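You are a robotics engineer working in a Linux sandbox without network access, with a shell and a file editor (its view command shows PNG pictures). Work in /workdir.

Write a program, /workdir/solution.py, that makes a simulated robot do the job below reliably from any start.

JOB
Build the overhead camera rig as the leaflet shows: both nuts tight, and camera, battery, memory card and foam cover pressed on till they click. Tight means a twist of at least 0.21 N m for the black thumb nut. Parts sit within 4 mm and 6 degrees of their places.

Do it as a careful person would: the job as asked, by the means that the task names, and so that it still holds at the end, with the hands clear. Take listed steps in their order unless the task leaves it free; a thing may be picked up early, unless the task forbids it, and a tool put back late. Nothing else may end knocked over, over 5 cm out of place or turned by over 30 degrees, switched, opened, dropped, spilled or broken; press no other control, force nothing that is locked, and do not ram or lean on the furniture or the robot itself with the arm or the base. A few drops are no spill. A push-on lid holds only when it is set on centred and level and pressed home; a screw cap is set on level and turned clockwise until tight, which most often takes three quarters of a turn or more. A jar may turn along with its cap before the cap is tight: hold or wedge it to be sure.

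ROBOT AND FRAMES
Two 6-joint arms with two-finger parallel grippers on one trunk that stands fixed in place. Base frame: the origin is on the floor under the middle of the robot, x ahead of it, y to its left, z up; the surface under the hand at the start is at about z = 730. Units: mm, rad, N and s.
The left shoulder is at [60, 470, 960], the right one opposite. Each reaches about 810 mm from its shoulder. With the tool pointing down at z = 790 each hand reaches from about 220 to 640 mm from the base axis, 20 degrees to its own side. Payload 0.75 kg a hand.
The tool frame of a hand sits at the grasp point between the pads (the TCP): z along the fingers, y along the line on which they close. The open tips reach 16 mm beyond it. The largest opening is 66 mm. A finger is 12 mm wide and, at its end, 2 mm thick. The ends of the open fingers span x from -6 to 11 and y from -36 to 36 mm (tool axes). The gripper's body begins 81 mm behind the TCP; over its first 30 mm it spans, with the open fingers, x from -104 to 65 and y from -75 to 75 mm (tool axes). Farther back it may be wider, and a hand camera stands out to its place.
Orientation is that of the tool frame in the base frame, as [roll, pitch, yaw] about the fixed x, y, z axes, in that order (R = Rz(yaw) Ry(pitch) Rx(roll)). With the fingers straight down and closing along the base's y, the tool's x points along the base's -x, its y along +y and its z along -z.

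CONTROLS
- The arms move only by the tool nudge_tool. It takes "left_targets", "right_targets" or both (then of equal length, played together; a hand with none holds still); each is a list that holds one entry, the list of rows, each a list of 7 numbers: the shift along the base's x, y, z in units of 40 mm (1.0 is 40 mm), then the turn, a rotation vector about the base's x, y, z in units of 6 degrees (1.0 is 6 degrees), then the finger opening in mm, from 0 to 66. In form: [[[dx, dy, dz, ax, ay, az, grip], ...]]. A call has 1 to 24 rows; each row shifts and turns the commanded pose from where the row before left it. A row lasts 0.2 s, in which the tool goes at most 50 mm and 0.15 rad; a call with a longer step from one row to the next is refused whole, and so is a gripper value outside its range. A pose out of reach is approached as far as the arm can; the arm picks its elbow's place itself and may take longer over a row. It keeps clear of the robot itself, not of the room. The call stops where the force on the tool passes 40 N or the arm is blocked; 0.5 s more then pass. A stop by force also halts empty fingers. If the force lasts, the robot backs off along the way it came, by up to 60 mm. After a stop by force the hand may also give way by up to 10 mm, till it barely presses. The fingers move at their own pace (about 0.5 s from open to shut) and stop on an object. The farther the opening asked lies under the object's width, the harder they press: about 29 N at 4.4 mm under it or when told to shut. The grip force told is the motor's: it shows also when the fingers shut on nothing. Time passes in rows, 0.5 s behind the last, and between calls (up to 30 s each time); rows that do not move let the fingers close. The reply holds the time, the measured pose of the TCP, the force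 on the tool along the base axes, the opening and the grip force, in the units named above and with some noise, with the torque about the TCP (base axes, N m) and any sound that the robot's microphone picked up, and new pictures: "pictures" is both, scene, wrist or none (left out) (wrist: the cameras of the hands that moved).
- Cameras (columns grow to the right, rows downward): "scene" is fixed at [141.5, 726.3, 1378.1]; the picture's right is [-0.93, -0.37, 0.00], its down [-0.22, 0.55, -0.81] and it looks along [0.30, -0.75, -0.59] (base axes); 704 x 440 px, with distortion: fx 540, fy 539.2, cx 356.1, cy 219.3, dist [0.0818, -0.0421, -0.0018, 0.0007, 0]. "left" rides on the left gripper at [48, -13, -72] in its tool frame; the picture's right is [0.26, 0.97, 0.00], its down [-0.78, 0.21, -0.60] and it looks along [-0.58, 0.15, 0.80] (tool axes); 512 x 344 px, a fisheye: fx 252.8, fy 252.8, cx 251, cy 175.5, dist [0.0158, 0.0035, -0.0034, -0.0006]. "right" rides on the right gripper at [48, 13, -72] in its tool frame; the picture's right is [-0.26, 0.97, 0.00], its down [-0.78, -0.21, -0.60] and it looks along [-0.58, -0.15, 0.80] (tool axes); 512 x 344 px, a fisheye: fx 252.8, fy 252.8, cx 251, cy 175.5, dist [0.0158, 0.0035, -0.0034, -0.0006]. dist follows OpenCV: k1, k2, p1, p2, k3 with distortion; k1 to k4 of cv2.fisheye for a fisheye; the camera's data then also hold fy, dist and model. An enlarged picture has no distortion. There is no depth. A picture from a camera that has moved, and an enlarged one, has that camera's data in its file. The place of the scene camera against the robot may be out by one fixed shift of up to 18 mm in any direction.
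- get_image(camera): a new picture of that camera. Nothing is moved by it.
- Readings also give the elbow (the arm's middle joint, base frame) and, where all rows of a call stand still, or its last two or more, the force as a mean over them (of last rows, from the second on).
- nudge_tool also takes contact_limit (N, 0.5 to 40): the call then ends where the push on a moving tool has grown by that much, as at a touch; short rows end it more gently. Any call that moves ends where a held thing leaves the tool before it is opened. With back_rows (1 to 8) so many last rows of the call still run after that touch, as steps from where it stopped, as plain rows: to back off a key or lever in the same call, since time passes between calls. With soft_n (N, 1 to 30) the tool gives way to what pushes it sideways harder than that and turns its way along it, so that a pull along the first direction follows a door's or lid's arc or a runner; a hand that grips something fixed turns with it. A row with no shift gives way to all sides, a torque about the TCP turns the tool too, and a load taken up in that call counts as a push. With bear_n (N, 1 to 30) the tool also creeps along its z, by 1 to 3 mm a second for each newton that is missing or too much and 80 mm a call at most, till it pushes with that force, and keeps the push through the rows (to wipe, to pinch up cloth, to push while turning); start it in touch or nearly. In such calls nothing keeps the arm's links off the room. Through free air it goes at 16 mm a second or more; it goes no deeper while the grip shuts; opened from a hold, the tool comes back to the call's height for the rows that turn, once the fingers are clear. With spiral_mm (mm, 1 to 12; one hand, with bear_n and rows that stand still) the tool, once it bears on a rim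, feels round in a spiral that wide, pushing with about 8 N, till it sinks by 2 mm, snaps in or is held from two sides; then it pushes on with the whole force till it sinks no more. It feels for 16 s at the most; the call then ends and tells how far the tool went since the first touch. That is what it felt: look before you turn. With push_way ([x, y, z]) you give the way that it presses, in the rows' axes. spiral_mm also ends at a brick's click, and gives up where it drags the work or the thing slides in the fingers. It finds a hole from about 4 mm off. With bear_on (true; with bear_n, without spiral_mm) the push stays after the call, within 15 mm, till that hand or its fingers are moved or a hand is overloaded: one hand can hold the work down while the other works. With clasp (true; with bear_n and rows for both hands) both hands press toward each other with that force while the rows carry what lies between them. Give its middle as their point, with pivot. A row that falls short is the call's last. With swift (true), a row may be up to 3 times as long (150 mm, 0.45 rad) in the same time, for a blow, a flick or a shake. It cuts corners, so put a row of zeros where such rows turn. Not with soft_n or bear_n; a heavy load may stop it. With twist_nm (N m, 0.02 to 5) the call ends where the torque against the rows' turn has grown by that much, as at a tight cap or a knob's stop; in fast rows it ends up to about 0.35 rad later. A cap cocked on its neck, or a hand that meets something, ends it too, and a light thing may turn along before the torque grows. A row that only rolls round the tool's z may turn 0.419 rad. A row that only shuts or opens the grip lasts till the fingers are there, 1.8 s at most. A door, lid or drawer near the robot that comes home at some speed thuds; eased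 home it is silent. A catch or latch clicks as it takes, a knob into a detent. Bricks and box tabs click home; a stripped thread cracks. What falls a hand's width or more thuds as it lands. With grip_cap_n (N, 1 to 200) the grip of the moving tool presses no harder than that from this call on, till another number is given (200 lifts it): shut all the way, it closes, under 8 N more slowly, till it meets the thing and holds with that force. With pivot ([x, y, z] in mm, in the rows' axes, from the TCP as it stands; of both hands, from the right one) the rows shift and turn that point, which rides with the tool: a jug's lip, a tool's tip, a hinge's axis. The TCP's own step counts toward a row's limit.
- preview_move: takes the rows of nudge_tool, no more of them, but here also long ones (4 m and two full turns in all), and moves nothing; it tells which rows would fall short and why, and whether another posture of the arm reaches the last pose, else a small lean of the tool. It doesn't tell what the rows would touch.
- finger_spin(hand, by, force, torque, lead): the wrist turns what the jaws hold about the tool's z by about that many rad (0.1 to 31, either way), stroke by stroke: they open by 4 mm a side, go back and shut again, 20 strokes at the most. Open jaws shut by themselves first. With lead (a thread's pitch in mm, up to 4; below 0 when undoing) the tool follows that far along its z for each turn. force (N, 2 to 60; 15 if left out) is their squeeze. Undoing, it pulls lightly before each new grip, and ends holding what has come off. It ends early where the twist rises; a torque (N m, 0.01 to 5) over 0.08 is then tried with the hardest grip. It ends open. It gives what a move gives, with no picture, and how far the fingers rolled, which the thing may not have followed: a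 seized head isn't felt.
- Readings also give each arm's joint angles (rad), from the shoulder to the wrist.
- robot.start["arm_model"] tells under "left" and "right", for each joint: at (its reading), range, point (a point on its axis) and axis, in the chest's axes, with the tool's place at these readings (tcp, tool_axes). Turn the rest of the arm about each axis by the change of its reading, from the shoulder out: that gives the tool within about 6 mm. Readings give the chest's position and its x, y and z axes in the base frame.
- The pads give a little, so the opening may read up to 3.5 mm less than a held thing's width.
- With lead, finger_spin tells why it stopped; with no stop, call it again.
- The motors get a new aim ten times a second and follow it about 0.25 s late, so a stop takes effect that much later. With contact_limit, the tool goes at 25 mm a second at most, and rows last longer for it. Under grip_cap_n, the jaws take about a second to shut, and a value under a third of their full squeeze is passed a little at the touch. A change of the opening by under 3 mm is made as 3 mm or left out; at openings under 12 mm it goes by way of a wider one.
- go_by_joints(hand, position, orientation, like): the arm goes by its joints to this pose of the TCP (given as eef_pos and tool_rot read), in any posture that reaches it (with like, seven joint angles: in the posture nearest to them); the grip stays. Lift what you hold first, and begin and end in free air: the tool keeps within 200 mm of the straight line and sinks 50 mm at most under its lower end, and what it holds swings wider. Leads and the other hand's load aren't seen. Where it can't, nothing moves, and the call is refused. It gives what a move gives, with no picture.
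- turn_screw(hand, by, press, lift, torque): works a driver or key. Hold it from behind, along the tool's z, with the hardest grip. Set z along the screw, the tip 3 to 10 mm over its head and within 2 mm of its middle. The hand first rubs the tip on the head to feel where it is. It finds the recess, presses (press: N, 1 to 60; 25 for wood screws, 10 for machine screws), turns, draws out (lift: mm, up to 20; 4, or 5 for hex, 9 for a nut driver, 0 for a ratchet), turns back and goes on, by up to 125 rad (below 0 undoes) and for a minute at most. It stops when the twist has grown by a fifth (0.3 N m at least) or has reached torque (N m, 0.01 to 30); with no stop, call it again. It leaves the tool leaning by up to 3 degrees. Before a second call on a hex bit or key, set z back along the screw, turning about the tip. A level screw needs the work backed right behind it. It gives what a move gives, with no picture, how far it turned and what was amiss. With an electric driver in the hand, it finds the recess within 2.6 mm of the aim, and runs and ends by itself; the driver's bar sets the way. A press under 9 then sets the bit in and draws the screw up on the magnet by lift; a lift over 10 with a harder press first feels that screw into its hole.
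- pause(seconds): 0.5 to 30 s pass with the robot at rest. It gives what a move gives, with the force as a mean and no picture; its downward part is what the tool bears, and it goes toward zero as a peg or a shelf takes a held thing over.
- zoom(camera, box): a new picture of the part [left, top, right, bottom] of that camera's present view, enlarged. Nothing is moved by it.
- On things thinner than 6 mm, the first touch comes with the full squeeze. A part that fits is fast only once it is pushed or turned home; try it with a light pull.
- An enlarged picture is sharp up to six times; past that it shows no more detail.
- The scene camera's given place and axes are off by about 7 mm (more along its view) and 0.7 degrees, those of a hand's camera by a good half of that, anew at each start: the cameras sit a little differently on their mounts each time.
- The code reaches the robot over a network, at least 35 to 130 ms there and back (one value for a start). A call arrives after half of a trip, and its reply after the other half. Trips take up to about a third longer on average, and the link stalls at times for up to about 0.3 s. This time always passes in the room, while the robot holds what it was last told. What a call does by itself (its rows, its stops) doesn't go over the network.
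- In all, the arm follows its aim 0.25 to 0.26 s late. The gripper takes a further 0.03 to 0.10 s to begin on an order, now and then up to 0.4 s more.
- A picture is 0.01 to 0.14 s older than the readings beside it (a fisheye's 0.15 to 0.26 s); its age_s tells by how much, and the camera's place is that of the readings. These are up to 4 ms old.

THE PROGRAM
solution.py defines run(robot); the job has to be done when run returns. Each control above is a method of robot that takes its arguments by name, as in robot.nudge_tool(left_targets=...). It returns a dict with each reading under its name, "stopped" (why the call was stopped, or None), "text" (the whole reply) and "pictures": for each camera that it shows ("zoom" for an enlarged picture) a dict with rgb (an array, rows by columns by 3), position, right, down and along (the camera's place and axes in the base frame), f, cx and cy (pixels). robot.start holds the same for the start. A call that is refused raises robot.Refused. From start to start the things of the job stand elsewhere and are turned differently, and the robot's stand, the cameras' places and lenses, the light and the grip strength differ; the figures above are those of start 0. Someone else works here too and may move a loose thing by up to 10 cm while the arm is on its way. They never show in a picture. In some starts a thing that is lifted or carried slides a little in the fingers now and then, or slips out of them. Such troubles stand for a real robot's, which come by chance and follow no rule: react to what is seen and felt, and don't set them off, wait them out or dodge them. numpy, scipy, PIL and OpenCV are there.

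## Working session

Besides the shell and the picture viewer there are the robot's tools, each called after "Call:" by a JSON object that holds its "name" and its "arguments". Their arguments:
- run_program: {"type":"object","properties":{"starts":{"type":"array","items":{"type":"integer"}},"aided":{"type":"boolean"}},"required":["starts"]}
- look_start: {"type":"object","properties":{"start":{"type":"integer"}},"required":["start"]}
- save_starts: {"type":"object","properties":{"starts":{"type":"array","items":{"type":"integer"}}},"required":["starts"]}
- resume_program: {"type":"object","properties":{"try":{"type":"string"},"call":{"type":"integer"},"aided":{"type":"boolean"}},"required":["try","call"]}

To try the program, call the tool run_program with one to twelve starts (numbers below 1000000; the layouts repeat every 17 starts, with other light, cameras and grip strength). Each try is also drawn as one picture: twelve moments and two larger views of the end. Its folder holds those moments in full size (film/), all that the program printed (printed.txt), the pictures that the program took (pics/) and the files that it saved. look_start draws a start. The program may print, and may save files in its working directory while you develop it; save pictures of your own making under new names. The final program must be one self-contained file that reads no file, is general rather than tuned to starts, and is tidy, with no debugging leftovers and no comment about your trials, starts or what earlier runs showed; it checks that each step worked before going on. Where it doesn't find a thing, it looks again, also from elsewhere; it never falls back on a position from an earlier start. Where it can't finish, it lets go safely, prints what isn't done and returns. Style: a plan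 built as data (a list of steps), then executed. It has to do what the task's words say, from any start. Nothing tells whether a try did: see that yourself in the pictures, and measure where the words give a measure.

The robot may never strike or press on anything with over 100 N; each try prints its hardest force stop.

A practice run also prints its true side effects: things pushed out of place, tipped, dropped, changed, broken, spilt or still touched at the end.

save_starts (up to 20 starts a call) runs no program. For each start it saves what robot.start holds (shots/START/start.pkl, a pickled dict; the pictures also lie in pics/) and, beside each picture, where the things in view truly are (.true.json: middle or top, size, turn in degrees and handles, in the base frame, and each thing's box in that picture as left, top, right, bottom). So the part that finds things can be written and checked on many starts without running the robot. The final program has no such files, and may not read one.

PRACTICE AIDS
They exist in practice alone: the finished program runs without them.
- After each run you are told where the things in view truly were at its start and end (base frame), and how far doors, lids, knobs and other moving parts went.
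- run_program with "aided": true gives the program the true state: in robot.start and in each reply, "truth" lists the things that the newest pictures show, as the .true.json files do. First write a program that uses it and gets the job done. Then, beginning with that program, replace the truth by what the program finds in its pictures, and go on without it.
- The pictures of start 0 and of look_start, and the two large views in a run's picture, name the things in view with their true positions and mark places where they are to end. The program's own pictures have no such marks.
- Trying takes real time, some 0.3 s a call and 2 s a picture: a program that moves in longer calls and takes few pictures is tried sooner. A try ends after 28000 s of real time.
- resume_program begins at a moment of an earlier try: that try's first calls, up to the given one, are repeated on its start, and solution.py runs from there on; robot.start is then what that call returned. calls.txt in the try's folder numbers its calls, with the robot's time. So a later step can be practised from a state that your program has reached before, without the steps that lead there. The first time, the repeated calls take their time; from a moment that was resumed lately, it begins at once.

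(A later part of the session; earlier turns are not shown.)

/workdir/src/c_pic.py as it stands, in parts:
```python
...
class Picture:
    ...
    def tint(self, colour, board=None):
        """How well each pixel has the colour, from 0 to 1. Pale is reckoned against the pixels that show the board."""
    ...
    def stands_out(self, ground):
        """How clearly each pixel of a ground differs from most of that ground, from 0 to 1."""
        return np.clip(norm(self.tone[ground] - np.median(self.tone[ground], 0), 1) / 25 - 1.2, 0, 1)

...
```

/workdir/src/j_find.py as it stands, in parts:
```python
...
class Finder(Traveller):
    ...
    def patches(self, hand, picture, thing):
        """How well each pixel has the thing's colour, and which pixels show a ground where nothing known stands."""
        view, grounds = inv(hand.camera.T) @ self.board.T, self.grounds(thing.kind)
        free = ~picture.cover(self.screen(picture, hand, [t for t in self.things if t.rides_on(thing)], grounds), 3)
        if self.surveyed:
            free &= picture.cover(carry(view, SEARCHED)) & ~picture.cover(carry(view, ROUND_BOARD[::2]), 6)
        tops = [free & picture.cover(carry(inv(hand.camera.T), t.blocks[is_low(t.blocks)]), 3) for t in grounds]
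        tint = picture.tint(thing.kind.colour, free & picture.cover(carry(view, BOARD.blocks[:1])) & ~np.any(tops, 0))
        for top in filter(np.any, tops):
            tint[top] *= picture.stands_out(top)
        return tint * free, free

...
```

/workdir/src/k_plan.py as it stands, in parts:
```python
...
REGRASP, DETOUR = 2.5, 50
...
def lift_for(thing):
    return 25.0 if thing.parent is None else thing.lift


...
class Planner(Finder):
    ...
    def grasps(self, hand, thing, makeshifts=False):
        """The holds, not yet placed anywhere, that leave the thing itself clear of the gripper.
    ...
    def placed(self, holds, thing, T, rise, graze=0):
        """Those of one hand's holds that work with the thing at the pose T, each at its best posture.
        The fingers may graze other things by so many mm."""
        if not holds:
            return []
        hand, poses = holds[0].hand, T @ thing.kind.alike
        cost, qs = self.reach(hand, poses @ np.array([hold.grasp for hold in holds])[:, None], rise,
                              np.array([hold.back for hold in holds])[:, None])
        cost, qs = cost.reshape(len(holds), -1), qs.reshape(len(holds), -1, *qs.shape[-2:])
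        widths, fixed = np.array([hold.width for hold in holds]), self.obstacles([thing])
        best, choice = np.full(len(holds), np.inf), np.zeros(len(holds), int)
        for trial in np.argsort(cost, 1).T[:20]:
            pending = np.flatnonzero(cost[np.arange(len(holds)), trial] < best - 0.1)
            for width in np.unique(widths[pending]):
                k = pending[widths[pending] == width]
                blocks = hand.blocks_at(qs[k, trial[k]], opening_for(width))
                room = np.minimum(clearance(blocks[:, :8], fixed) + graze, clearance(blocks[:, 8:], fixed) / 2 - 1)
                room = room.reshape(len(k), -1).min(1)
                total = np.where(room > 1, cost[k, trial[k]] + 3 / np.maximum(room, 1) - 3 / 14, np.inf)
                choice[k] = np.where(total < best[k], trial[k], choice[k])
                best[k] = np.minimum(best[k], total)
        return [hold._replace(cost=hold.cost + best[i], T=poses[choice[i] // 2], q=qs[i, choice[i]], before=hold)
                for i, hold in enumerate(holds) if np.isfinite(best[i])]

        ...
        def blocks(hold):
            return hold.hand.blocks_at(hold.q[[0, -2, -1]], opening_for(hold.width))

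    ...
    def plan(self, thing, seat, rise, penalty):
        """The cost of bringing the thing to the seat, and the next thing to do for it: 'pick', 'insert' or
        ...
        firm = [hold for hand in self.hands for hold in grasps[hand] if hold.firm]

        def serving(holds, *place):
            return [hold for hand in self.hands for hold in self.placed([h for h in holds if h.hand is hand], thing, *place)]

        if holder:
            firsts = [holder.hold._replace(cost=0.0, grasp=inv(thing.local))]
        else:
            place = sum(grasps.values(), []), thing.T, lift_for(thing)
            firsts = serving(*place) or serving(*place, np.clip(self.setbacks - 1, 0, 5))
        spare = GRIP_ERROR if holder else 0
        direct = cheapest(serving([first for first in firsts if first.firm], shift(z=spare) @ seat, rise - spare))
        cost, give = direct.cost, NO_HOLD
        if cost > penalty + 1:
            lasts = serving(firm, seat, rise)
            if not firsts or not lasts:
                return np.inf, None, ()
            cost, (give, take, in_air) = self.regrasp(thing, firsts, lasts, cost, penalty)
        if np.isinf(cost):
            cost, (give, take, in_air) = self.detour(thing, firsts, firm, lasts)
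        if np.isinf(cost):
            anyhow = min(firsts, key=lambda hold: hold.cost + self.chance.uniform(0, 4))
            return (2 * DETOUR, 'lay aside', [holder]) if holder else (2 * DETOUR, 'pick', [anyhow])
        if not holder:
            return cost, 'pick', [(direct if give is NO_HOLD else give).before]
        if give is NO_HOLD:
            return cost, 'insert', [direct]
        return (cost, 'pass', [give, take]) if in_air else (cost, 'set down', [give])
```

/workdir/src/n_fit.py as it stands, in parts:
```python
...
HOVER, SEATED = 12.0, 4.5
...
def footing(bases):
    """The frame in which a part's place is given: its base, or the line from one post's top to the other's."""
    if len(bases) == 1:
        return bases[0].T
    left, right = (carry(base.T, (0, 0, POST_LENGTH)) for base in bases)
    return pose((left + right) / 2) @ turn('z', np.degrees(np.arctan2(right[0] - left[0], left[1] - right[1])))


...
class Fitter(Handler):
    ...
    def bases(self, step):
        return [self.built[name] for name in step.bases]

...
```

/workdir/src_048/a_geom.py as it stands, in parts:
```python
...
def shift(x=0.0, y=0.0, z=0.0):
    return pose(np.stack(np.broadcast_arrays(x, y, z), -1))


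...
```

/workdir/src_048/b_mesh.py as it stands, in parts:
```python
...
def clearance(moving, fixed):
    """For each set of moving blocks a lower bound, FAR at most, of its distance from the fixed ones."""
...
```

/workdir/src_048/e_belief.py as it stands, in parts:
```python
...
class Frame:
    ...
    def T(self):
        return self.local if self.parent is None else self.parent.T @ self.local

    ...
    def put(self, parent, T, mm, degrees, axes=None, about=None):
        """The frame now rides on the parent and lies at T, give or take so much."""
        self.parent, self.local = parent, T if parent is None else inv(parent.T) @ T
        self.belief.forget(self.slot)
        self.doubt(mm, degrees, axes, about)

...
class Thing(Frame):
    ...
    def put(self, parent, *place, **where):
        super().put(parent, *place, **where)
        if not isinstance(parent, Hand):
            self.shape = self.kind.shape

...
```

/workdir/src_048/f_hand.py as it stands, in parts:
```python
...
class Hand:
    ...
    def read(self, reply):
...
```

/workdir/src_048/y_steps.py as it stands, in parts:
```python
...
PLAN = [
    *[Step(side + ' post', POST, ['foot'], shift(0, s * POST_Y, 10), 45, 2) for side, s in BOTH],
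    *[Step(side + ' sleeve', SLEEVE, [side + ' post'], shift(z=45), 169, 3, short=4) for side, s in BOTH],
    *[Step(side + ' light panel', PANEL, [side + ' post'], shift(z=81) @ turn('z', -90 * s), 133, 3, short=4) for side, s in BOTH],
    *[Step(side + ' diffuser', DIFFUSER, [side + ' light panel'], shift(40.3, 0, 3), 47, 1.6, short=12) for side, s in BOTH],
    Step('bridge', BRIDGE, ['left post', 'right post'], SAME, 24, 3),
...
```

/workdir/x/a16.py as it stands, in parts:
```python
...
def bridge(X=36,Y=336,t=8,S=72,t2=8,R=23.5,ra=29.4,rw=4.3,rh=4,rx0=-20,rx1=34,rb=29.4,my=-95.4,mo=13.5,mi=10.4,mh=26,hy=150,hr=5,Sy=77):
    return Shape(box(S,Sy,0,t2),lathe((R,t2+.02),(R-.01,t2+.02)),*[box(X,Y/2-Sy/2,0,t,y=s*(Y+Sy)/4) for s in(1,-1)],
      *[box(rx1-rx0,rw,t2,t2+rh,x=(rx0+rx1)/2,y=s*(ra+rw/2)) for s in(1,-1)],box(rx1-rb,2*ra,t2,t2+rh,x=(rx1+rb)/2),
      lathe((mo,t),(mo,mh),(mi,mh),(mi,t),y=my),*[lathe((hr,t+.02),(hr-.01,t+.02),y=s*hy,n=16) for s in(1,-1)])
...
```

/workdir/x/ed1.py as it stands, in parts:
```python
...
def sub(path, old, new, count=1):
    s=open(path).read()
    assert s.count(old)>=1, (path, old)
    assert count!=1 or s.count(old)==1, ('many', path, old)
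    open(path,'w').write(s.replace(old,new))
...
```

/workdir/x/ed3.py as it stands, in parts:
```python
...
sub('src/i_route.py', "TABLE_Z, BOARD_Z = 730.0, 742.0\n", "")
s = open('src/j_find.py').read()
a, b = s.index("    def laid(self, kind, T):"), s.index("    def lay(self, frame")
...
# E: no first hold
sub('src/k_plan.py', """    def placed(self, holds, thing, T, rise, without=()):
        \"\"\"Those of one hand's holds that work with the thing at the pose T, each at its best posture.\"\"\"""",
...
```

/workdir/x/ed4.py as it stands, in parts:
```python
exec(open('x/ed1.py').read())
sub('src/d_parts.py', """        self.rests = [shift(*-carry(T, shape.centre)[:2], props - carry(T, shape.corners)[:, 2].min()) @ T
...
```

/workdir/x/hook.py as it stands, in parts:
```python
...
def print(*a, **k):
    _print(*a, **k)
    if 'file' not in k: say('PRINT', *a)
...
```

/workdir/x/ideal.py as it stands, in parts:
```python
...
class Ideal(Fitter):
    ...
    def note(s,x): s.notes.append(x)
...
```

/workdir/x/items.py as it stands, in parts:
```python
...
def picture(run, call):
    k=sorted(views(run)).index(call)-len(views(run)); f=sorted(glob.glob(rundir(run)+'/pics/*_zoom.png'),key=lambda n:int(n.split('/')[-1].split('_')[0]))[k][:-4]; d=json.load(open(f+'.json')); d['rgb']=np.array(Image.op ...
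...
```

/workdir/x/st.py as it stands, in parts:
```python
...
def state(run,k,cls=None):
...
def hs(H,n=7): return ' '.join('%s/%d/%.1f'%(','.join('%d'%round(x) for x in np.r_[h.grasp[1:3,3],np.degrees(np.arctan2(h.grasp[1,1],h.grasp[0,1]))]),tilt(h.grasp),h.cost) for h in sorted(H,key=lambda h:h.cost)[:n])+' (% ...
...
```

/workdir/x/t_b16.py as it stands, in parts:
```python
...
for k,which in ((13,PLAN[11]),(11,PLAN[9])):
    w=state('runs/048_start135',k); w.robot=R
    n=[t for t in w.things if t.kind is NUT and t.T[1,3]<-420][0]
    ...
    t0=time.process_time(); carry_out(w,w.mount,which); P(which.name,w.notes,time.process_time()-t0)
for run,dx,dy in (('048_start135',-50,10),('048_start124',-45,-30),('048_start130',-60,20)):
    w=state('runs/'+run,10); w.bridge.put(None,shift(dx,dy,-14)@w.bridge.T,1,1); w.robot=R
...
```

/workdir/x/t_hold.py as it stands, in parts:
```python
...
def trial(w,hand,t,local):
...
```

View /workdir/v/m100.png

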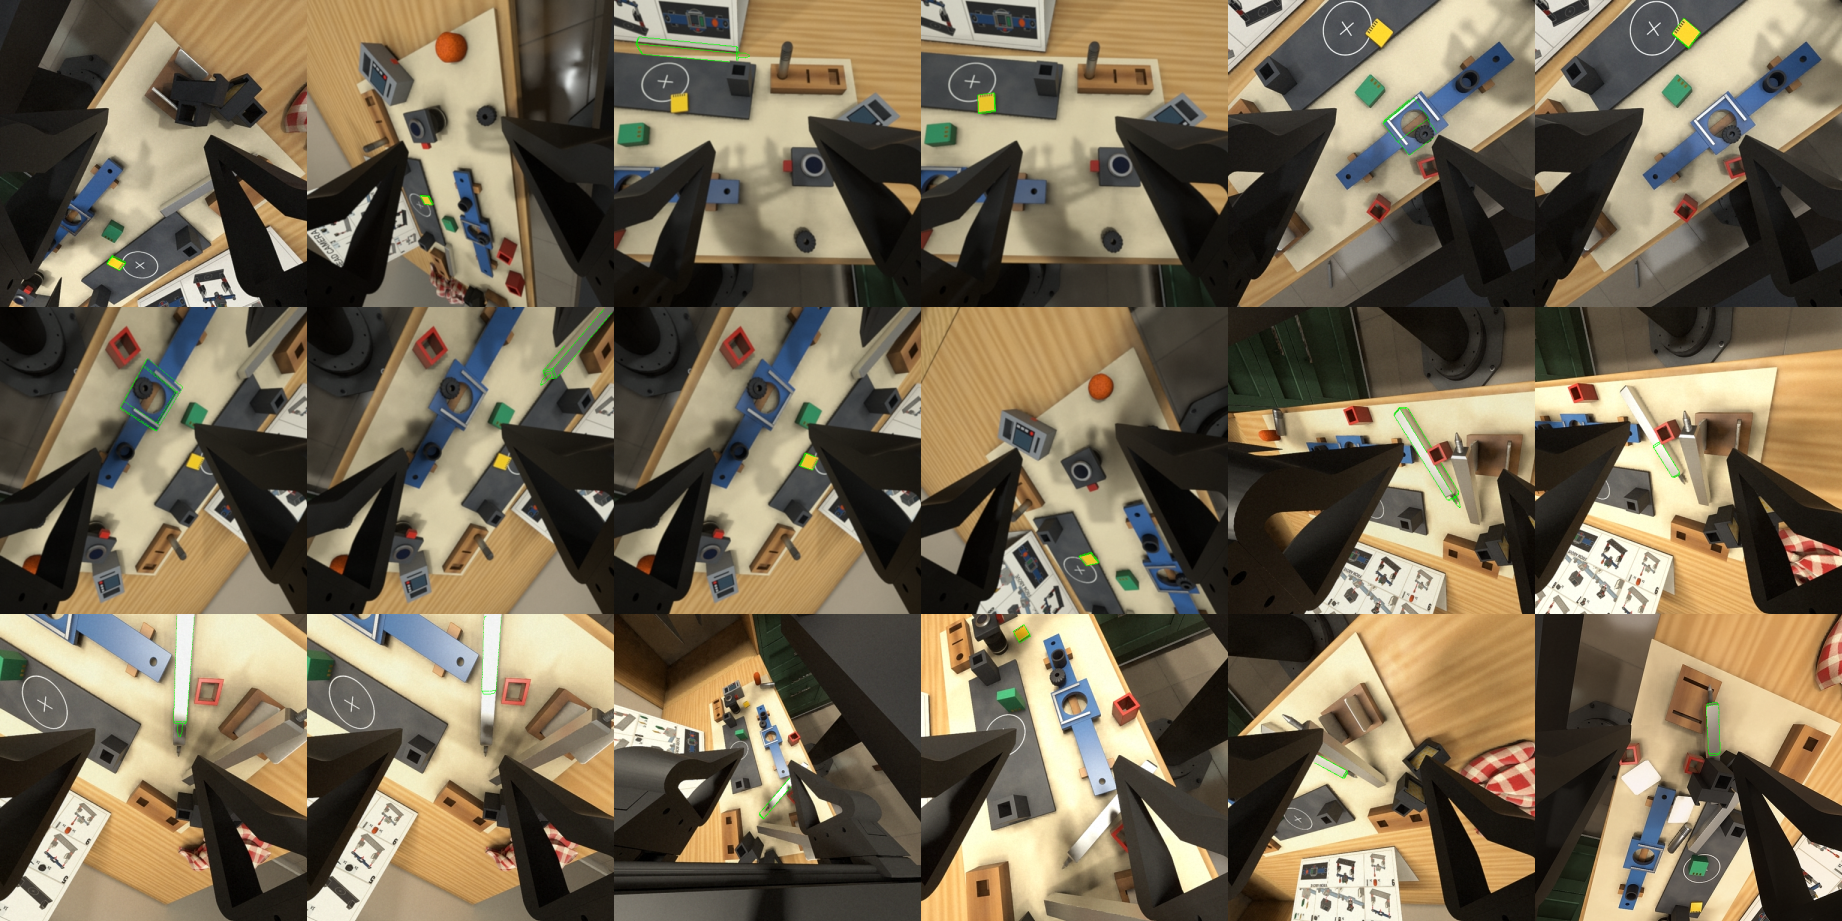

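```bash
cd /workdir && cat > x/ed5.py <<'E'
exec(open('x/ed1.py').read())
sub('src/j_find.py', """        for top in filter(np.any, tops):
            tint[top] *= picture.stands_out(top)
""", """        for ground, top in zip(grounds, tops):
            odd = picture.stands_out(top) if top.any() else 1
            tint[top] *= odd
            free[top] = ground is self.foot or odd > 0.3
""")
sub('src/k_plan.py', """                room = np.minimum(clearance(blocks[:, :8], fixed) + graze, clearance(blocks[:, 8:], fixed) / 2 - 1)
                room = room.reshape(len(k), -1).min(1)
                total = np.where(room > 1, cost[k, trial[k]] + 3 / np.maximum(room, 1) - 3 / 14, np.inf)
""", """                room = np.minimum(clearance(blocks[:, :8], fixed), clearance(blocks[:, 8:], fixed) / 2 - 1 - graze)
                room = room.reshape(len(k), -1).min(1)
                tightness = np.where(room > 1, 3 / np.maximum(room, 1), 5 - 2 * room) - 3 / 14
                total = np.where(room > 1 - graze, cost[k, trial[k]] + tightness, np.inf)
""")
sub('src/k_plan.py', """            place = sum(grasps.values(), []), thing.T, lift_for(thing)
            firsts = serving(*place) or serving(*place, np.clip(self.setbacks - 1, 0, 5))
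""", """            firsts = serving(sum(grasps.values(), []), thing.T, lift_for(thing), min(self.setbacks, 4) * (thing.parent is None))
""")
E
./py x/ed5.py && ./py build.py && cat > x/t_b17.py <<'E'
exec(open('x/st.py').read())
import builtins
P=lambda *a: builtins.print(*a,flush=True)
G['print']=lambda *a: w.note('['+' '.join(map(str,a[1:]))[:40]+']')
class R: Refused=KeyError
for run,dx,dy in (('048_start135',-50,10),('048_start124',-45,-30),('048_start130',-60,20),('048_start130',60,20)):
  for sb in (0,1,3):
    w=state('runs/'+run,10); w.bridge.put(None,shift(dx,dy,-14)@w.bridge.T,1,1); w.robot=R; w.setbacks=sb
    st=PLAN[8]; r=w.plan(w.bridge,footing(w.bases(st))@st.place,36,2.5)
    P(run,sb,w.bridge.T[:3,3],r[0],r[1],r[2] and hs(r[2]))
for run,k in (('048_start128',508),('048_start132',523),('048_start127',220)):
  for sb in (1,2,4):
    w=state('runs/'+run,k); w.robot=R; w.setbacks=sb
    st=[s for s in PLAN if s.name not in w.built][0]
    for t in w.things:
        if t.kind is st.kind and not t.built and t.parent is None:
            t0=time.process_time(); r=w.plan(t,shift(z=st.short)@footing(w.bases(st))@st.place,st.depth+HOVER-st.short,2.5)
            P(run,sb,st.name,t.centre,r[0],r[1],r[2] and hs(r[2]),'%.0fs'%(time.process_time()-t0))
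E
timeout 400 ./py x/t_b17.py
```

```text
048_start135 0 [366.95 -12.56 741.88] 100 pick -5,18,0/0/4.3 (1)
048_start135 1 [366.95 -12.56 741.88] 100 pick -5,18,0/0/4.3 (1)
048_start135 3 [366.95 -12.56 741.88] 11.159213396533264 pick -8,17,180/38/10.6 (1)
048_start124 0 [319.94 -97.15 741.93] 100 pick -5,18,0/0/4.3 (1)
048_start124 1 [319.94 -97.15 741.93] 6.67579122639601 pick -9,17,0/-15/6.2 (1)
048_start124 3 [319.94 -97.15 741.93] 7.606233675839741 pick -9,17,0/-15/7.2 (1)
048_start130 0 [357.88  11.36 742.03] 100 pick 1,18,180/0/4.3 (1)
048_start130 1 [357.88  11.36 742.03] 100 pick 1,18,180/0/4.3 (1)
048_start130 3 [357.88  11.36 742.03] 9.750338096189605 pick -12,15,0/-30/8.5 (1)
048_start130 0 [477.88  11.36 742.03] 100 pick 3,17,180/-8/5.3 (1)
048_start130 1 [477.88  11.36 742.03] 100 pick 3,17,180/-8/5.3 (1)
048_start130 3 [477.88  11.36 742.03] 10.550520222564735 pick -12,15,0/-30/9.3 (1)
048_start128 1 right diffuser [355.38 119.16 743.25] inf None () 0s
048_start128 2 right diffuser [355.38 119.16 743.25] inf None () 0s
048_start128 4 right diffuser [355.38 119.16 743.25] 67.9237949696383 pick 0,58,90/75/14.7 (1) 14s
048_start132 1 right diffuser [428.07 -28.12 736.56] inf None () 1s
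048_start132 2 right diffuser [428.07 -28.12 736.56] inf None () 0s
048_start132 4 right diffuser [428.07 -28.12 736.56] inf None () 0s
048_start127 1 right post [681.86  59.35 756.45] inf None () 0s
048_start127 2 right post [681.86  59.35 756.45] inf None () 0s
048_start127 4 right post [681.86  59.35 756.45] inf None () 0s
```

```bash
cd /workdir && cat > x/ed6.py <<'E'
exec(open('x/ed1.py').read())
sub('src/k_plan.py', """        if np.isinf(cost):
            anyhow = min(firsts, key=lambda hold: hold.cost + self.chance.uniform(0, 4))
            return (2 * DETOUR, 'lay aside', [holder]) if holder else (2 * DETOUR, 'pick', [anyhow])
""", """        if np.isinf(cost) and holder:
            return 2 * DETOUR, 'lay aside', [holder]
        if np.isinf(cost):
            anyhow = min(firsts, key=lambda hold: hold.cost + self.chance.uniform(0, 4))
            return 2 * DETOUR if self.setbacks > 2 else np.inf, 'pick', [anyhow]
""")
E
./py x/ed6.py && ./py build.py && cat src/a_geom.py src/b_mesh.py src/e_belief.py src/f_hand.py; cat build.py; awk 'length>125' solution.py | wc -l; awk '{if(length>m)m=length}END{print m}' solution.py
```

```text
import contextlib
import itertools
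from collections import namedtuple

import cv2
import numpy as np
from scipy.spatial import KDTree
from scipy.spatial.transform import Rotation

cv2.setNumThreads(1)


# ---------------------------------------------------------------- poses (4 x 4 matrices, mm)

def pose(p=(0, 0, 0), R=None):
    p = np.asarray(p, float)
    T = np.tile(np.eye(4), p.shape[:-1] + (1, 1))
    T[..., :3, 3] = p
    if R is not None:
        T[..., :3, :3] = R
    return T


def shift(x=0.0, y=0.0, z=0.0):
    return pose(np.stack(np.broadcast_arrays(x, y, z), -1))


def turn(axis, degrees):
    """A turn about the x, y or z axis, or an array of such turns."""
    i = 'xyz'.index(axis)
    j, k = (i + 1) % 3, (i + 2) % 3
    c, s = np.cos(np.radians(degrees)), np.sin(np.radians(degrees))
    T = np.zeros(np.shape(degrees) + (4, 4))
    T[..., i, i] = T[..., 3, 3] = 1
    T[..., j, j], T[..., j, k], T[..., k, j], T[..., k, k] = c, -s, s, c
    return T


def inv(T):
    return np.linalg.inv(T)


def carry(T, points):
    return np.asarray(points, float) @ T[:3, :3].T + T[:3, 3]


def rotation(vector):
    return cv2.Rodrigues(np.array(vector, float))[0]


def rotvec(R):
    return Rotation.from_matrix(R[:3, :3]).as_rotvec()


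def moved(T, d):
    """T shifted by d[:3] and turned about its own origin by the rotation vector d[3:]."""
    return pose(T[:3, 3] + d[:3], rotation(d[3:]) @ T[:3, :3])


def gap(A, B):
    """The six numbers d for which moved(A, d) is B."""
    return np.r_[B[:3, 3] - A[:3, 3], rotvec(B[:3, :3] @ A[:3, :3].T)]


def yaw_of(T):
    return np.degrees(np.arctan2(T[1, 0] - T[0, 1], T[0, 0] + T[1, 1]))


def lean_of(T):
    return np.degrees(np.arccos(np.clip(T[2, 2], -1, 1)))


def upright(T):
    return pose(T[:3, 3]) @ turn('z', yaw_of(T))


def norm(v, axis=None):
    return np.linalg.norm(v, axis=axis)


def unit(v):
    v = np.asarray(v, float)
    return v / (np.linalg.norm(v, axis=-1, keepdims=True) + 1e-12)


SAME = np.eye(4)
DOWN = turn('y', 180)


# ---------------------------------------------------------------- shapes

def rect(sx, sy, z, x=0.0, y=0.0):
    return np.array([(x + a * sx / 2, y + b * sy / 2, z) for a, b in ((1, 1), (-1, 1), (-1, -1), (1, -1))])


def circle(r, z, x=0.0, y=0.0, n=32):
    a = np.arange(n) * 2 * np.pi / n
    r = r * (1 + (np.pi / n) ** 2 / 3)
    return np.c_[x + r * np.cos(a), y + r * np.sin(a), np.full(n, float(z))]


def box(sx, sy, z0, z1, x=0.0, y=0.0):
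    return [rect(0, 0, z0, x, y), rect(sx, sy, z0, x, y), rect(sx, sy, z1, x, y), rect(0, 0, z1, x, y)]


def stack(*levels, x=0.0, y=0.0):
    """Rectangles (sx, sy, z), listed from the bottom up the outside and then down the inside."""
    return [rect(sx, sy, z, x, y) for sx, sy, z in levels]


def lathe(*levels, x=0.0, y=0.0, n=32):
    """Circles (r, z), listed from the bottom up the outside and then down the inside."""
    return [circle(r, z, x, y, n) for r, z in levels]


def loft_parts(v):
    """The triangles of a loft, and its edges: their two ends and the normals of the faces on either side."""
    w = np.roll(v, -1, 1)
    normal = unit(np.cross(w[1:] - v[:-1], v[1:] - w[:-1]))
    closed = np.allclose(v[0], v[-1])
    before = np.concatenate([normal[-1:] if closed else -normal[:1], normal])
    after = np.concatenate([normal, -normal[-1:]])
    triangles = [np.stack(t, 2).reshape(-1, 3, 3) for t in ((v[:-1], w[:-1], w[1:]), (v[:-1], w[1:], v[1:]))]
    edges = [np.stack([v, w, before, after], 2)[:len(v) - closed], np.stack([v[:-1], v[1:], np.roll(normal, 1, 1), normal], 2)]
    return np.concatenate(triangles), np.concatenate([e.reshape(-1, 4, 3) for e in edges])


def edge_samples(edges, spacing, others):
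    """Points along the edges, each with its tangent and its two normals; none where one of the other boxes joins flush."""
    length = norm(edges[:, 1] - edges[:, 0], 1)
    count = np.ceil(length / spacing - 0.013).astype(int) * ((length > 0.3) & ((edges[:, 2] * edges[:, 3]).sum(1) < 0.9995))
    k = np.repeat(np.arange(len(edges)), count)
    along = (np.arange(len(k)) - np.repeat(np.cumsum(count) - count, count) + 0.5) / count[k]
    start, end, a, b = edges[k].swapaxes(0, 1)
    points = start + along[:, None] * (end - start)

    def filled(way):
        probes = points[:, None] + 0.2 * way[:, None]
        return ((probes > others[:, 0]) & (probes < others[:, 1])).all(2).any(1)

    flush = (np.abs((a * b).sum(1)) < 0.1) & (filled(a - b) | filled(b - a)) & ~filled(a + b)
    return np.stack([points, unit(end - start), a, b], 1)[~flush]


class Shape:
    """A body made of lofts (lists of rings): its triangles, and sample points on its edges.
    The true outline may stray from it by about rough mm."""

    def __init__(self, *lofts, spacing=1.0, rough=0.2):
        self.lofts = lofts = [np.array(loft, float) for loft in lofts]
        self.rough = rough
        triangles, edges = zip(*map(loft_parts, lofts))
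        t = np.concatenate(triangles)
        self.triangles = t[norm(np.cross(t[:, 1] - t[:, 0], t[:, 2] - t[:, 0]), 1) > 1e-6]
        boxes = np.array([(v.min((0, 1)), v.max((0, 1)) if v.shape[1] == 4 else v.min((0, 1))) for v in lofts])
        samples = np.concatenate([edge_samples(e, spacing, np.delete(boxes, i, 0)) for i, e in enumerate(edges)])
        self.points, self.tangent, self.sides = samples[:, 0], samples[:, 1], samples[:, 2:]
        self.sharp = self.sides.prod(1).sum(1) < 0.88
        corners = self.triangles.reshape(-1, 3)
        self.low, self.high = corners.min(0), corners.max(0)
        self.centre = (self.low + self.high) / 2
        self.corners = np.array(list(itertools.product(*zip(self.low, self.high))))

    def squeezed(self, axis, share):
        """The body flattened along an axis to a share of its width."""
        return Shape(*[loft - (1 - share) * (loft @ axis)[..., None] * axis for loft in self.lofts], rough=self.rough)


def hidden(points, triangles, slack=0.6):
    """Which points lie behind any of the triangles, all in the camera's frame."""
    a, b, c = triangles[:, 0], triangles[:, 1], triangles[:, 2]
    planes = np.stack([np.cross(b, c), np.cross(c, a), np.cross(a, b)])
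    volume = (planes[0] * a).sum(1)
    front = volume < -1e-6
    planes = (planes[:, front] / volume[front, None]).astype(np.float32)
    nearer = (points - slack * unit(points)).astype(np.float32)
    u, v, w = (nearer @ p.T for p in planes)
    return ((np.minimum(np.minimum(u, v), w) > 1e-5) & (u + v + w > 1)).any(1)


# ---------------------------------------------------------------- blocks (convex bodies of 8 corners)

BLOCK_FACES = np.array([(0, 2, 1), (0, 3, 2), (4, 5, 6), (4, 6, 7)]
                       + [t for i, j in ((0, 1), (1, 2), (2, 3), (3, 0)) for t in ((i, j, j + 4), (i, j + 4, i + 4))])
BLOCK_EDGES = np.array([(1, -1, -1, 1, 1, -1, -1, 1), (1, 1, -1, -1, 1, 1, -1, -1), (-1, -1, -1, -1, 1, 1, 1, 1)], np.float32)
NO_BLOCKS = np.zeros((0, 8, 3))
FAR = 30.0


def block(sx, sy, z0, z1, x=0.0, y=0.0):
    return np.r_[rect(sx, sy, z0, x, y), rect(sx, sy, z1, x, y)]


def span(x0, x1, y0, y1, z0, z1):
    return block(x1 - x0, y1 - y0, z0, z1, (x0 + x1) / 2, (y0 + y1) / 2)


def spread_blocks(poses, blocks):
    """The blocks (b, 8, 3) at each of the poses (n, 4, 4), as (n, b, 8, 3)."""
    return blocks @ poses[:, None, :3, :3].swapaxes(-1, -2) + poses[:, None, None, :3, 3]


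def clearance(moving, fixed):
    """For each set of moving blocks a lower bound, FAR at most, of its distance from the fixed ones."""
    moving, fixed = moving.astype(np.float32), fixed.astype(np.float32)
    result = np.full(len(moving), FAR, np.float32)
    if not len(moving) or not len(fixed):
        return result
    low, high, bottom, top = moving.min(2), moving.max(2), fixed.min(1), fixed.max(1)
    apart = np.full(low.shape[:2] + (len(fixed),), -np.inf, np.float32)
    for c in range(3):
        apart = np.maximum(apart, np.maximum(low[:, :, None, c] - top[:, c], bottom[:, c] - high[:, :, None, c]))
    pairs = np.argwhere(apart < FAR)
    for first in range(0, len(pairs), 8000):
        i, j, k = pairs[first:first + 8000].T
        a, b = moving[i, j], fixed[k]
        edges = np.concatenate([BLOCK_EDGES @ a, BLOCK_EDGES @ b], 1)
        one, other = np.triu_indices(6, 1)
        axes = np.cross(edges[:, one], edges[:, other])
        axes /= np.sqrt((axes ** 2).sum(2, keepdims=True)) + 1e-3
        along = np.ascontiguousarray((np.concatenate([a, b], 1) @ axes.swapaxes(1, 2)).swapaxes(0, 1))
        pa, pb = along[:8], along[8:]
        parted = np.maximum(pa.min(0) - pb.max(0), pb.min(0) - pa.max(0)).max(1)
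        np.minimum.at(result, i, np.maximum(parted, apart[i, j, k]))
    return result


# ---------------------------------------------------------------- what is believed: one Kalman filter

class Belief:
    """The joint covariance of all frames; each frame keeps its own estimate."""

    def __init__(self):
        self.frames, self.P = [], np.zeros((0, 0))

    def add(self, frame, size):
        self.frames.append(frame)
        self.P = np.pad(self.P, (0, size))
        return slice(len(self.P) - size, len(self.P))

    def forget(self, slot):
        self.P[slot], self.P[:, slot] = 0, 0

    def jacobian(self, frame, point):
        """How a point that rides on the frame shifts and turns with each estimated number."""
        J = np.zeros((6, len(self.P)))
        while frame is not None:
            J[:, frame.slot] = frame.effect(point)
            frame = frame.parent
        return J

    def relative(self, thing, viewer, point=None):
        """The same for the thing as seen from the viewer, in the viewer's axes."""
        point = thing.T[:3, 3] if point is None else point
        J = self.jacobian(thing, point) - self.jacobian(viewer, point)
        return (viewer.T[:3, :3].T @ J.reshape(2, 3, -1)).reshape(6, -1)

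    def spread(self, thing, viewer, point=None):
        H = self.relative(thing, viewer, point)
        return H @ self.P @ H.T + np.diag([1e-4] * 3 + [1e-8] * 3)

    def update(self, thing, viewer, seen, information, pull, blur):
        """Take in that the thing's pose was seen so; blur is the covariance of what the fit cannot know."""
        H = self.relative(thing, viewer)
        surprise = gap(inv(viewer.T) @ thing.T, seen)
        PH = self.P @ H.T
        gain = PH @ np.linalg.inv(np.eye(6) + information @ (H @ PH + blur))
        step = gain @ (information @ surprise + pull)
        self.P -= gain @ information @ PH.T
        self.P = (self.P + self.P.T) / 2
        for frame in self.frames:
            frame.correct(step[frame.slot])


class Frame:
    """A frame whose pose in its parent is estimated."""

    def __init__(self, belief, parent=None, local=SAME):
        self.belief, self.parent, self.local = belief, parent, local
        self.slot = belief.add(self, 6)

    @property
    def T(self):
        return self.local if self.parent is None else self.parent.T @ self.local

    def effect(self, point):
        T = self.T
        J = np.zeros((6, 6))
        J[:3, :3] = J[3:, 3:] = T[:3, :3]
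        J[:3, 3:] = np.cross(T[:3, :3].T, point - T[:3, 3]).T
        return J

    def correct(self, step):
        self.local = self.local @ moved(SAME, step)

    def doubt(self, mm, degrees, axes=None, about=None):
        """The frame may have moved by so much along and about the given axes (its own if left out)."""
        T = self.T
        axes = T if axes is None else axes
        own = pose(R=T[:3, :3].T @ axes[:3, :3])
        about = None if about is None else carry(inv(T), about)
        self.belief.P[self.slot, self.slot] += spread_of(own, np.array(mm), np.array(degrees), about)

    def put(self, parent, T, mm, degrees, axes=None, about=None):
        """The frame now rides on the parent and lies at T, give or take so much."""
        self.parent, self.local = parent, T if parent is None else inv(parent.T) @ T
        self.belief.forget(self.slot)
        self.doubt(mm, degrees, axes, about)

    def rides_on(self, frame):
        return self is frame or (isinstance(self.parent, Frame) and self.parent.rides_on(frame)) or self.parent is frame


class Thing(Frame):
    """A part or a rack. known tells whether it has been found, built whether it is in its place in the rig,
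    and lift how far it has to rise to come free."""

    lift = 40.0

    def __init__(self, belief, name, kind):
        super().__init__(belief)
        self.name, self.kind, self.shape = name, kind, kind.shape
        self.known = self.built = False
        self.sightings = 0

    def put(self, parent, *place, **where):
        super().put(parent, *place, **where)
        if not isinstance(parent, Hand):
            self.shape = self.kind.shape

    def doubt(self, *how, **where):
        super().doubt(*how, **where)
        if self.kind.round:
            self.belief.forget(self.slot.stop - 1)

    @property
    def support(self):
        """The rack or the foot that the thing stands in, or else the thing itself."""
        return self.parent.support if isinstance(self.parent, Thing) and self.parent.kind is not BOARD else self

    @property
    def blocks(self):
        return carry(self.T, self.kind.blocks)

    @property
    def centre(self):
        return carry(self.T, self.kind.shape.centre)


# ---------------------------------------------------------------- the arms

UPPER_ARM, FOREARM, TOOL = np.array([59.55, 0, 300.0]), 300.0, 199.7
STRAIGHT = np.arctan2(UPPER_ARM[0], UPPER_ARM[2])
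LEAST_BEND = 0.2
LOWEST = np.array([-3.0, -1.7, STRAIGHT + LEAST_BEND, -2.98, -1.7, -2.98])
HIGHEST = np.array([3.0, 1.15, 2.95, 2.98, 1.95, 2.98])
PLAY = np.array([2.5, 12.5, 7.0, 2.0, 2.5, 2.5]) / 1000
STIFFNESS = np.array([90, 320, 265, 50, 110, 10]) * 1000.0
SLACK = np.array([0.8, 1.2, 1.2, 2.0, 2.0, 2.0]) / 1000
STILL = np.array([0.4, 0.4, 0.6, 1.5, 1.2, 3.0]) / 1000
WIDEST = 66.0

# Sections of a finger (z, x from, x to, inner and outer y beyond half the opening) and the gripper's body.
FINGER = ((-77, -20, 20, 7, 27), (-54, -28, 27, 7, 27), (-32, -19.5, 18.5, 4.5, 24.5), (-8, -10.5, 13.5, 2.2, 13.2),
          (16, -2, 9.5, -0.1, 1.9))
GRIPPER = [span(-22, 22, -79, 79, -106, -75), span(-38, 34, -60, 60, -108, -92), span(-40, 20, -35, 35, -142, -104),
           span(-108, -38, -30, 30, -145, -97), span(-34, 34, -34, 34, -230, -140)]
UPPER_BLOCKS = np.array([span(-45, 95, -55, 55, 90, 345)])
FORE_BLOCKS = np.array([span(-42, 42, -45, 45, -30, 310)])


def finger_rings(sections, opening, side):
    rings = np.array([[(x1, opening / 2 + outer, z), (x0, opening / 2 + outer, z), (x0, opening / 2 + inner, z),
                       (x1, opening / 2 + inner, z)] for z, x0, x1, inner, outer in sections])
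    return rings if side > 0 else (rings * (1, -1, 1))[:, ::-1]


def finger_blocks(opening, thicker=0.0):
    sections = np.array(FINGER) + thicker * np.array([0, -1, 1, -0.5, 1])
    sections[-1, 0] += thicker
    return np.array([np.r_[a, b] for side in SIDES
                     for rings in [finger_rings(sections, opening, side)] for a, b in zip(rings, rings[1:])])


def finger_shape(opening):
    """The outline of the fingers' ends."""
    sections = ((-25, -15.9, 16.27, 4.2, 20.4), (16, -1.34, 8.69, -0.1, 1.62))
    return Shape(*[list(rings) + [np.tile(rings[-1].mean(0), (4, 1))]
                   for rings in (finger_rings(sections, opening, side) for side in SIDES)], spacing=0.5)


def joint_frames(shoulder, q):
    """The frames of the six joints and of the tool, for one set of angles or for many."""
    a = np.moveaxis(np.degrees(q), -1, 0)
    steps = (pose(shoulder) @ turn('z', a[0]), turn('y', a[1]), pose(UPPER_ARM) @ turn('y', a[2]),
             shift(z=FOREARM) @ turn('z', a[3]), turn('y', a[4]), turn('z', a[5]), shift(z=TOOL))
    return list(itertools.accumulate(steps, np.matmul))


def joint_effect(frames, point):
    """How a point that rides on the tool shifts and turns with each joint."""
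    axes = np.array([T[:3, i] for T, i in zip(frames, (2, 1, 1, 2, 1, 2))])
    return np.r_[np.cross(axes, point - np.array([T[:3, 3] for T in frames[:6]])).T, axes.T]


def camera_pose(view):
    return pose(view['position'], Rotation.from_matrix(np.array([view['right'], view['down'], view['along']]).T).as_matrix())


def wrapped(angles):
    return (angles + np.pi) % (2 * np.pi) - np.pi


def solve(shoulder, T):
    """Joint angles for tool poses, with the wrist bent either way: shape (..., 2, 6). The elbow always stays a little bent."""
    wrist = T[..., :3, 3] - TOOL * T[..., :3, 2] - shoulder
    upper = norm(UPPER_ARM)
    bend = np.arccos(np.clip(((wrist ** 2).sum(-1) - upper ** 2 - FOREARM ** 2) / (2 * upper * FOREARM), -1, np.cos(LEAST_BEND)))
    waist = np.arctan2(wrist[..., 1], wrist[..., 0])
    lift = (np.arctan2(np.hypot(wrist[..., 0], wrist[..., 1]), wrist[..., 2])
            - np.arctan2(FOREARM * np.sin(bend), upper + FOREARM * np.cos(bend)))
    M = turn('y', -np.degrees(lift + bend)) @ turn('z', -np.degrees(waist)) @ T
    q = np.stack([waist, lift - STRAIGHT, bend + STRAIGHT, np.arctan2(M[..., 1, 2], M[..., 0, 2]),
                  np.arccos(np.clip(M[..., 2, 2], -1, 1)), np.arctan2(M[..., 2, 1], -M[..., 2, 0])], -1)
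    return np.stack([q, wrapped(q * (1, 1, 1, 1, -1, 1) + (0, 0, 0, np.pi, 0, np.pi))], -2)


def nearest(both, q):
    """Of the two solutions the one nearer to q, continued past the half turn if that is nearer."""
    both = q + wrapped(both - q)
    second = np.abs(both[..., 1, :] - q).sum(-1) < np.abs(both[..., 0, :] - q).sum(-1)
    return np.where(second[..., None], both[..., 1, :], both[..., 0, :])


def strain(q):
    """How awkward each posture is: infinite where it is out of reach or too near a singular one."""
    bend, wrist = np.maximum(q[..., 2] - STRAIGHT, 0.01), np.maximum(np.abs(q[..., 4]), 0.01)
    room = np.minimum(q - LOWEST, HIGHEST - q)
    cost = 0.45 * (0.5 / bend) ** 3 + 0.5 * (0.35 / wrist) ** 2 + 0.5 * np.exp(-np.abs(room) / 0.12).sum(-1)
    return np.where((bend > 0.27) & (wrist > 0.18) & (room > 0).all(-1), cost + 0.05 * np.abs(q[..., 3]), np.inf)


def singular(q):
    """Whether the wrist or the elbow is so nearly straight that the arm may stall or fold the wrong way."""
    return abs(q[4]) < 0.15 or q[2] < STRAIGHT + 0.8 * LEAST_BEND


def apart(a, b):
    """Roughly how far, in mm, the arm moves between two postures."""
    return norm((a - b) * (500, 500, 400, 160, 220, 110), -1)


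class Hand:
    """An arm. Joint angles are those that the motors read; the true ones differ by estimated offsets."""

    parent = None

    def __init__(self, belief, side, start):
        self.belief, self.side, self.sign = belief, side, 1 if side == 'left' else -1
        self.shoulder = np.array([60.0, 470 * self.sign, 960])
        self.senses = np.array([-self.sign, 1, 1, -self.sign, 1, -self.sign])
        self.slot = belief.add(self, 15)
        self.errors, self.bearings = np.zeros(15), 0
        belief.P[self.slot, self.slot] = np.diag(np.r_[[0.035] * 6, SLACK, [2.5] * 3] ** 2)
        self.q = None
        self.read(start)
        self.aim, self.grip = self.pose_read, WIDEST
        self.way, self.bias, self.adrift = np.zeros(6), np.zeros(6), True
        self.holds, self.hold, self.blind, self.way_out = None, None, False, []
        view = start['pictures'][side]
        self.optics = view['f'], np.array([view['cx'], view['cy']]), np.array(view['dist'])
        self.view_size = np.array(view['rgb'].shape[1::-1])
        self.mount = inv(self.pose_read) @ camera_pose(view)
        self.camera = Frame(belief, self, self.mount)
        self.camera.doubt(3.5, 0.4)
        self.body = np.array(GRIPPER + [block(25, 30, -97, -71, 53, -13 * self.sign)])

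    def read(self, reply):
        self.pose_read = pose(reply[self.side + '_eef_pos'],
                              Rotation.from_euler('xyz', reply[self.side + '_tool_rot']).as_matrix())
        self.opening, self.squeeze = reply[self.side + '_gripper_width'], reply[self.side + '_grip_force']
        self.force = np.array(reply.get(self.side + '_mean force', reply[self.side + '_ft_force']))
        self.moment = np.array(reply[self.side + '_moment'])
        told = np.delete(reply[self.side + '_joint angles'], 2) * self.senses
        q = nearest(solve(self.shoulder, self.pose_read), told)
        q = q if np.abs(q - told).max() < 0.01 else told
        if self.q is not None:
            self.loosen(np.exp(-np.abs(q - self.q).max() / 0.7))
        self.q = q

    def read_view(self, view):
        """A picture's data tell where the arm has settled."""
        self.pose_read = camera_pose(view) @ inv(self.mount)
        q = nearest(solve(self.shoulder, self.pose_read), self.q)
        self.q = q if np.abs(q - self.q).max() < 0.03 else self.q

    def loosen(self, keep):
        """The part of the offsets that goes with the posture fades as the arm moves."""
        slack, P = np.arange(6, 12) + self.slot.start, self.belief.P
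        self.errors[6:12] *= keep
        P[slack] *= keep
        P[:, slack] *= keep
        P[slack, slack] += (1 - keep ** 2) * SLACK ** 2

    def correct(self, step):
        self.errors = self.errors + step

    def frames(self, q):
        return joint_frames(self.shoulder + self.errors[12:], q + self.errors[:6] + self.errors[6:12])

    def angles(self, T):
        """Both sets of joint readings for true tool poses."""
        return solve(self.shoulder + self.errors[12:], T) - self.errors[:6] - self.errors[6:12]

    @property
    def T(self):
        return self.frames(self.q)[-1]

    def unease(self, q):
        """A cost for postures in which the tool truly lies so far from where it is read that the arm may count as blocked."""
        return (norm((self.frames(q)[-1] - joint_frames(self.shoulder, q)[-1])[..., :3, 3], -1) / 52) ** 12

    def effect(self, point):
        J = joint_effect(self.frames(self.q), point)
        return np.c_[J, J, np.eye(6, 3)]

    def blocks_at(self, qs, opening, load=NO_BLOCKS):
        """The arm's blocks, and those of a load given in the tool's frame, at many joint readings."""
        frames = self.frames(np.reshape(qs, (-1, 6)))
        tool = np.concatenate([finger_blocks(opening), self.body, load])
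        return np.concatenate([spread_blocks(frames[6], tool), spread_blocks(frames[1], UPPER_BLOCKS),
                               spread_blocks(frames[2], FORE_BLOCKS)], 1)

    @property
    def load(self):
        return NO_BLOCKS if self.holds is None else carry(self.holds.local, self.holds.kind.blocks)

    @property
    def gripping(self):
        return self.squeeze > 2.5 and self.opening > 0.3 * self.hold.width

    @property
    def blocks(self):
        return self.blocks_at(self.q, self.opening)[0]

    def pixels(self, points):
        """Where points of the camera's frame show in its fisheye picture."""
        f, middle, k = self.optics
        angle = np.arctan2(norm(points[..., :2], -1), points[..., 2])[..., None]
        return middle + f * angle * np.polyval(np.r_[k[::-1], 1], angle ** 2) * unit(points[..., :2])

    def hides(self, kind, local, width):
        """Whether the fingers hide most of a part, held so, from the hand's own camera."""
        view = inv(self.camera.local)
        fingers = carry(view, finger_blocks(width, 1.2))[:, BLOCK_FACES].reshape(-1, 3, 3)
        return hidden(carry(view @ local, kind.shape.points[::9]), fingers).mean() > 0.62

    def sag(self, q):
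        """How far the command has to lie from a joint's reading to bear the weight of the arm and of its load."""
        frames = joint_frames(self.shoulder, q)
        sag = joint_effect(frames, frames[-1][:3, 3])[2] * np.array([0, 36, 28, 20, 20, 0]) / 1e6
        if self.holds is not None:
            kind = self.holds.kind
            sag += kind.weight * joint_effect(frames, carry(frames[-1] @ self.holds.local, kind.shape.centre))[2] / STIFFNESS
        return sag

    def learn(self, before):
        """After a move through free air: take in the part of the joints' lag that neither weight nor friction explains."""
        lag = nearest(solve(self.shoulder, self.aim), self.q) - self.q - self.sag(self.q) - self.bias
        went = (self.q - before) * self.way > STILL
        self.bias = np.clip(self.bias + 0.35 * (lag - np.where(went, PLAY * self.way, np.clip(lag, -PLAY, PLAY))), -0.04, 0.04)

    def command(self, q, push=None):
        """The pose to command so that the joints go to q in spite of sag and friction, and push with a force at a point."""
        angles = q + self.sag(q) + PLAY * self.way + self.bias
        if push is not None:
            angles += push[0] @ joint_effect(self.frames(q), push[1])[:3] / STIFFNESS
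        return joint_frames(self.shoulder, angles)[-1]

    def commands(self, qs, start, push=None):
        """Poses to command, one a row, that lead the joints from start through qs."""
        aims = []
        for before, q in zip([start, *qs], qs):
            self.way = np.where(np.abs(q - before) > STILL, np.sign(q - before), 0)
            aims.append(self.command(q, push))
        return aims

    def line(self, goal, pace, start=None):
        """Joint readings, one a row, along the straight line to a true tool pose."""
        q = self.q if start is None else start
        T = self.frames(q)[-1]
        d = gap(T, goal)
        count = int(max(norm(d[:3]) / pace, norm(d[3:]) / 0.141)) + 1
        qs = []
        for k in range(1, count + 1):
            q = nearest(self.angles(moved(T, d * k / count)), q)
            qs.append(q)
        return qs

    def sweep(self, start, goal, pace):
        """Joint readings, one a row, along the straight line in joint space."""
        tools = self.frames(np.linspace(start, goal, 6))[-1]
        steps = np.array([gap(a, b) for a, b in zip(tools, tools[1:])])
        count = int(max(5 * norm(steps[:, :3], 1).max() / pace, 5 * norm(steps[:, 3:], 1).max() / 0.135,
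                        np.abs(goal - start).max() / 0.2)) + 1
        return list(np.linspace(start, goal, count + 1)[1:])
"""./py build.py [extra files...]: solution.py = src/*.py + extras"""
import glob,sys
open('solution.py','w').write(''.join(open(f).read() for f in sorted(glob.glob('src/*.py')))+''.join('\n\n'+open(f).read() for f in sys.argv[1:]))
compile(open('solution.py').read(),'solution.py','exec')
39
135
```

```bash
cd /workdir && cat > x/unused.py <<'E'
import ast,re,collections
src=open('solution.py').read(); tree=ast.parse(src)
words=collections.Counter(re.findall(r'[A-Za-z_]\w*',re.sub(r'""".*?"""|#[^\n]*','',src,flags=re.S)))
print('once:',[w for n in ast.walk(tree) for w in ([n.name] if isinstance(n,(ast.FunctionDef,ast.ClassDef)) else [n.id] if isinstance(n,ast.Name) and isinstance(n.ctx,ast.Store) else [n.attr] if isinstance(n,ast.Attribute) and isinstance(n.ctx,ast.Store) else []) if words[w]==1])
loads={n.attr for n in ast.walk(tree) if isinstance(n,ast.Attribute) and isinstance(n.ctx,ast.Load)}
print('attr never read:',{n.attr for n in ast.walk(tree) if isinstance(n,ast.Attribute) and isinstance(n.ctx,ast.Store)}-loads)
calls=collections.defaultdict(list)
for n in ast.walk(tree):
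    if isinstance(n,ast.Call): calls[getattr(n.func,'attr',getattr(n.func,'id',None))].append(n)
for f in ast.walk(tree):
    if isinstance(f,ast.FunctionDef):
        names={n.id for n in ast.walk(f) if isinstance(n,ast.Name) and isinstance(n.ctx,ast.Load)}
        st={n.id for n in ast.walk(f) if isinstance(n,ast.Name) and isinstance(n.ctx,ast.Store)}
        u=[a.arg for a in f.args.args+f.args.kwonlyargs if a.arg not in names and a.arg!='self']+[s for s in st-names if s!='_']
        if u: print('unused in',f.name,u)
        args=[a.arg for a in f.args.args if a.arg!='self']; nd=len(f.args.defaults)
        for i,a in list(enumerate(args))[len(args)-nd:] if nd and f.name!='__init__' else ():
            if not any(len(c.args)>i or any(isinstance(x,ast.Starred) for x in c.args) or any(k.arg in(a,None) for k in c.keywords) for c in calls[f.name]): print('default never overridden',f.name,a)
E
./py x/unused.py; awk 'length>120' solution.py | wc -l;  grep -n '.\{121,\}' src/*.py | awk -F: '{print $1}' | uniq -c
```

```text
once: ['run']
attr never read: set()
default never overridden mark x
default never overridden facing weight
default never overridden inside margin
default never overridden spread point
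default never overridden look also
84
      4 src/b_mesh.py
      4 src/c_pic.py
     17 src/d_parts.py
      8 src/f_hand.py
      2 src/g_cell.py
      5 src/h_look.py
      5 src/i_route.py
     12 src/j_find.py
     15 src/k_plan.py
      7 src/m_skill.py
      2 src/n_fit.py
      2 src/y_steps.py
      1 src/z_run.py
```

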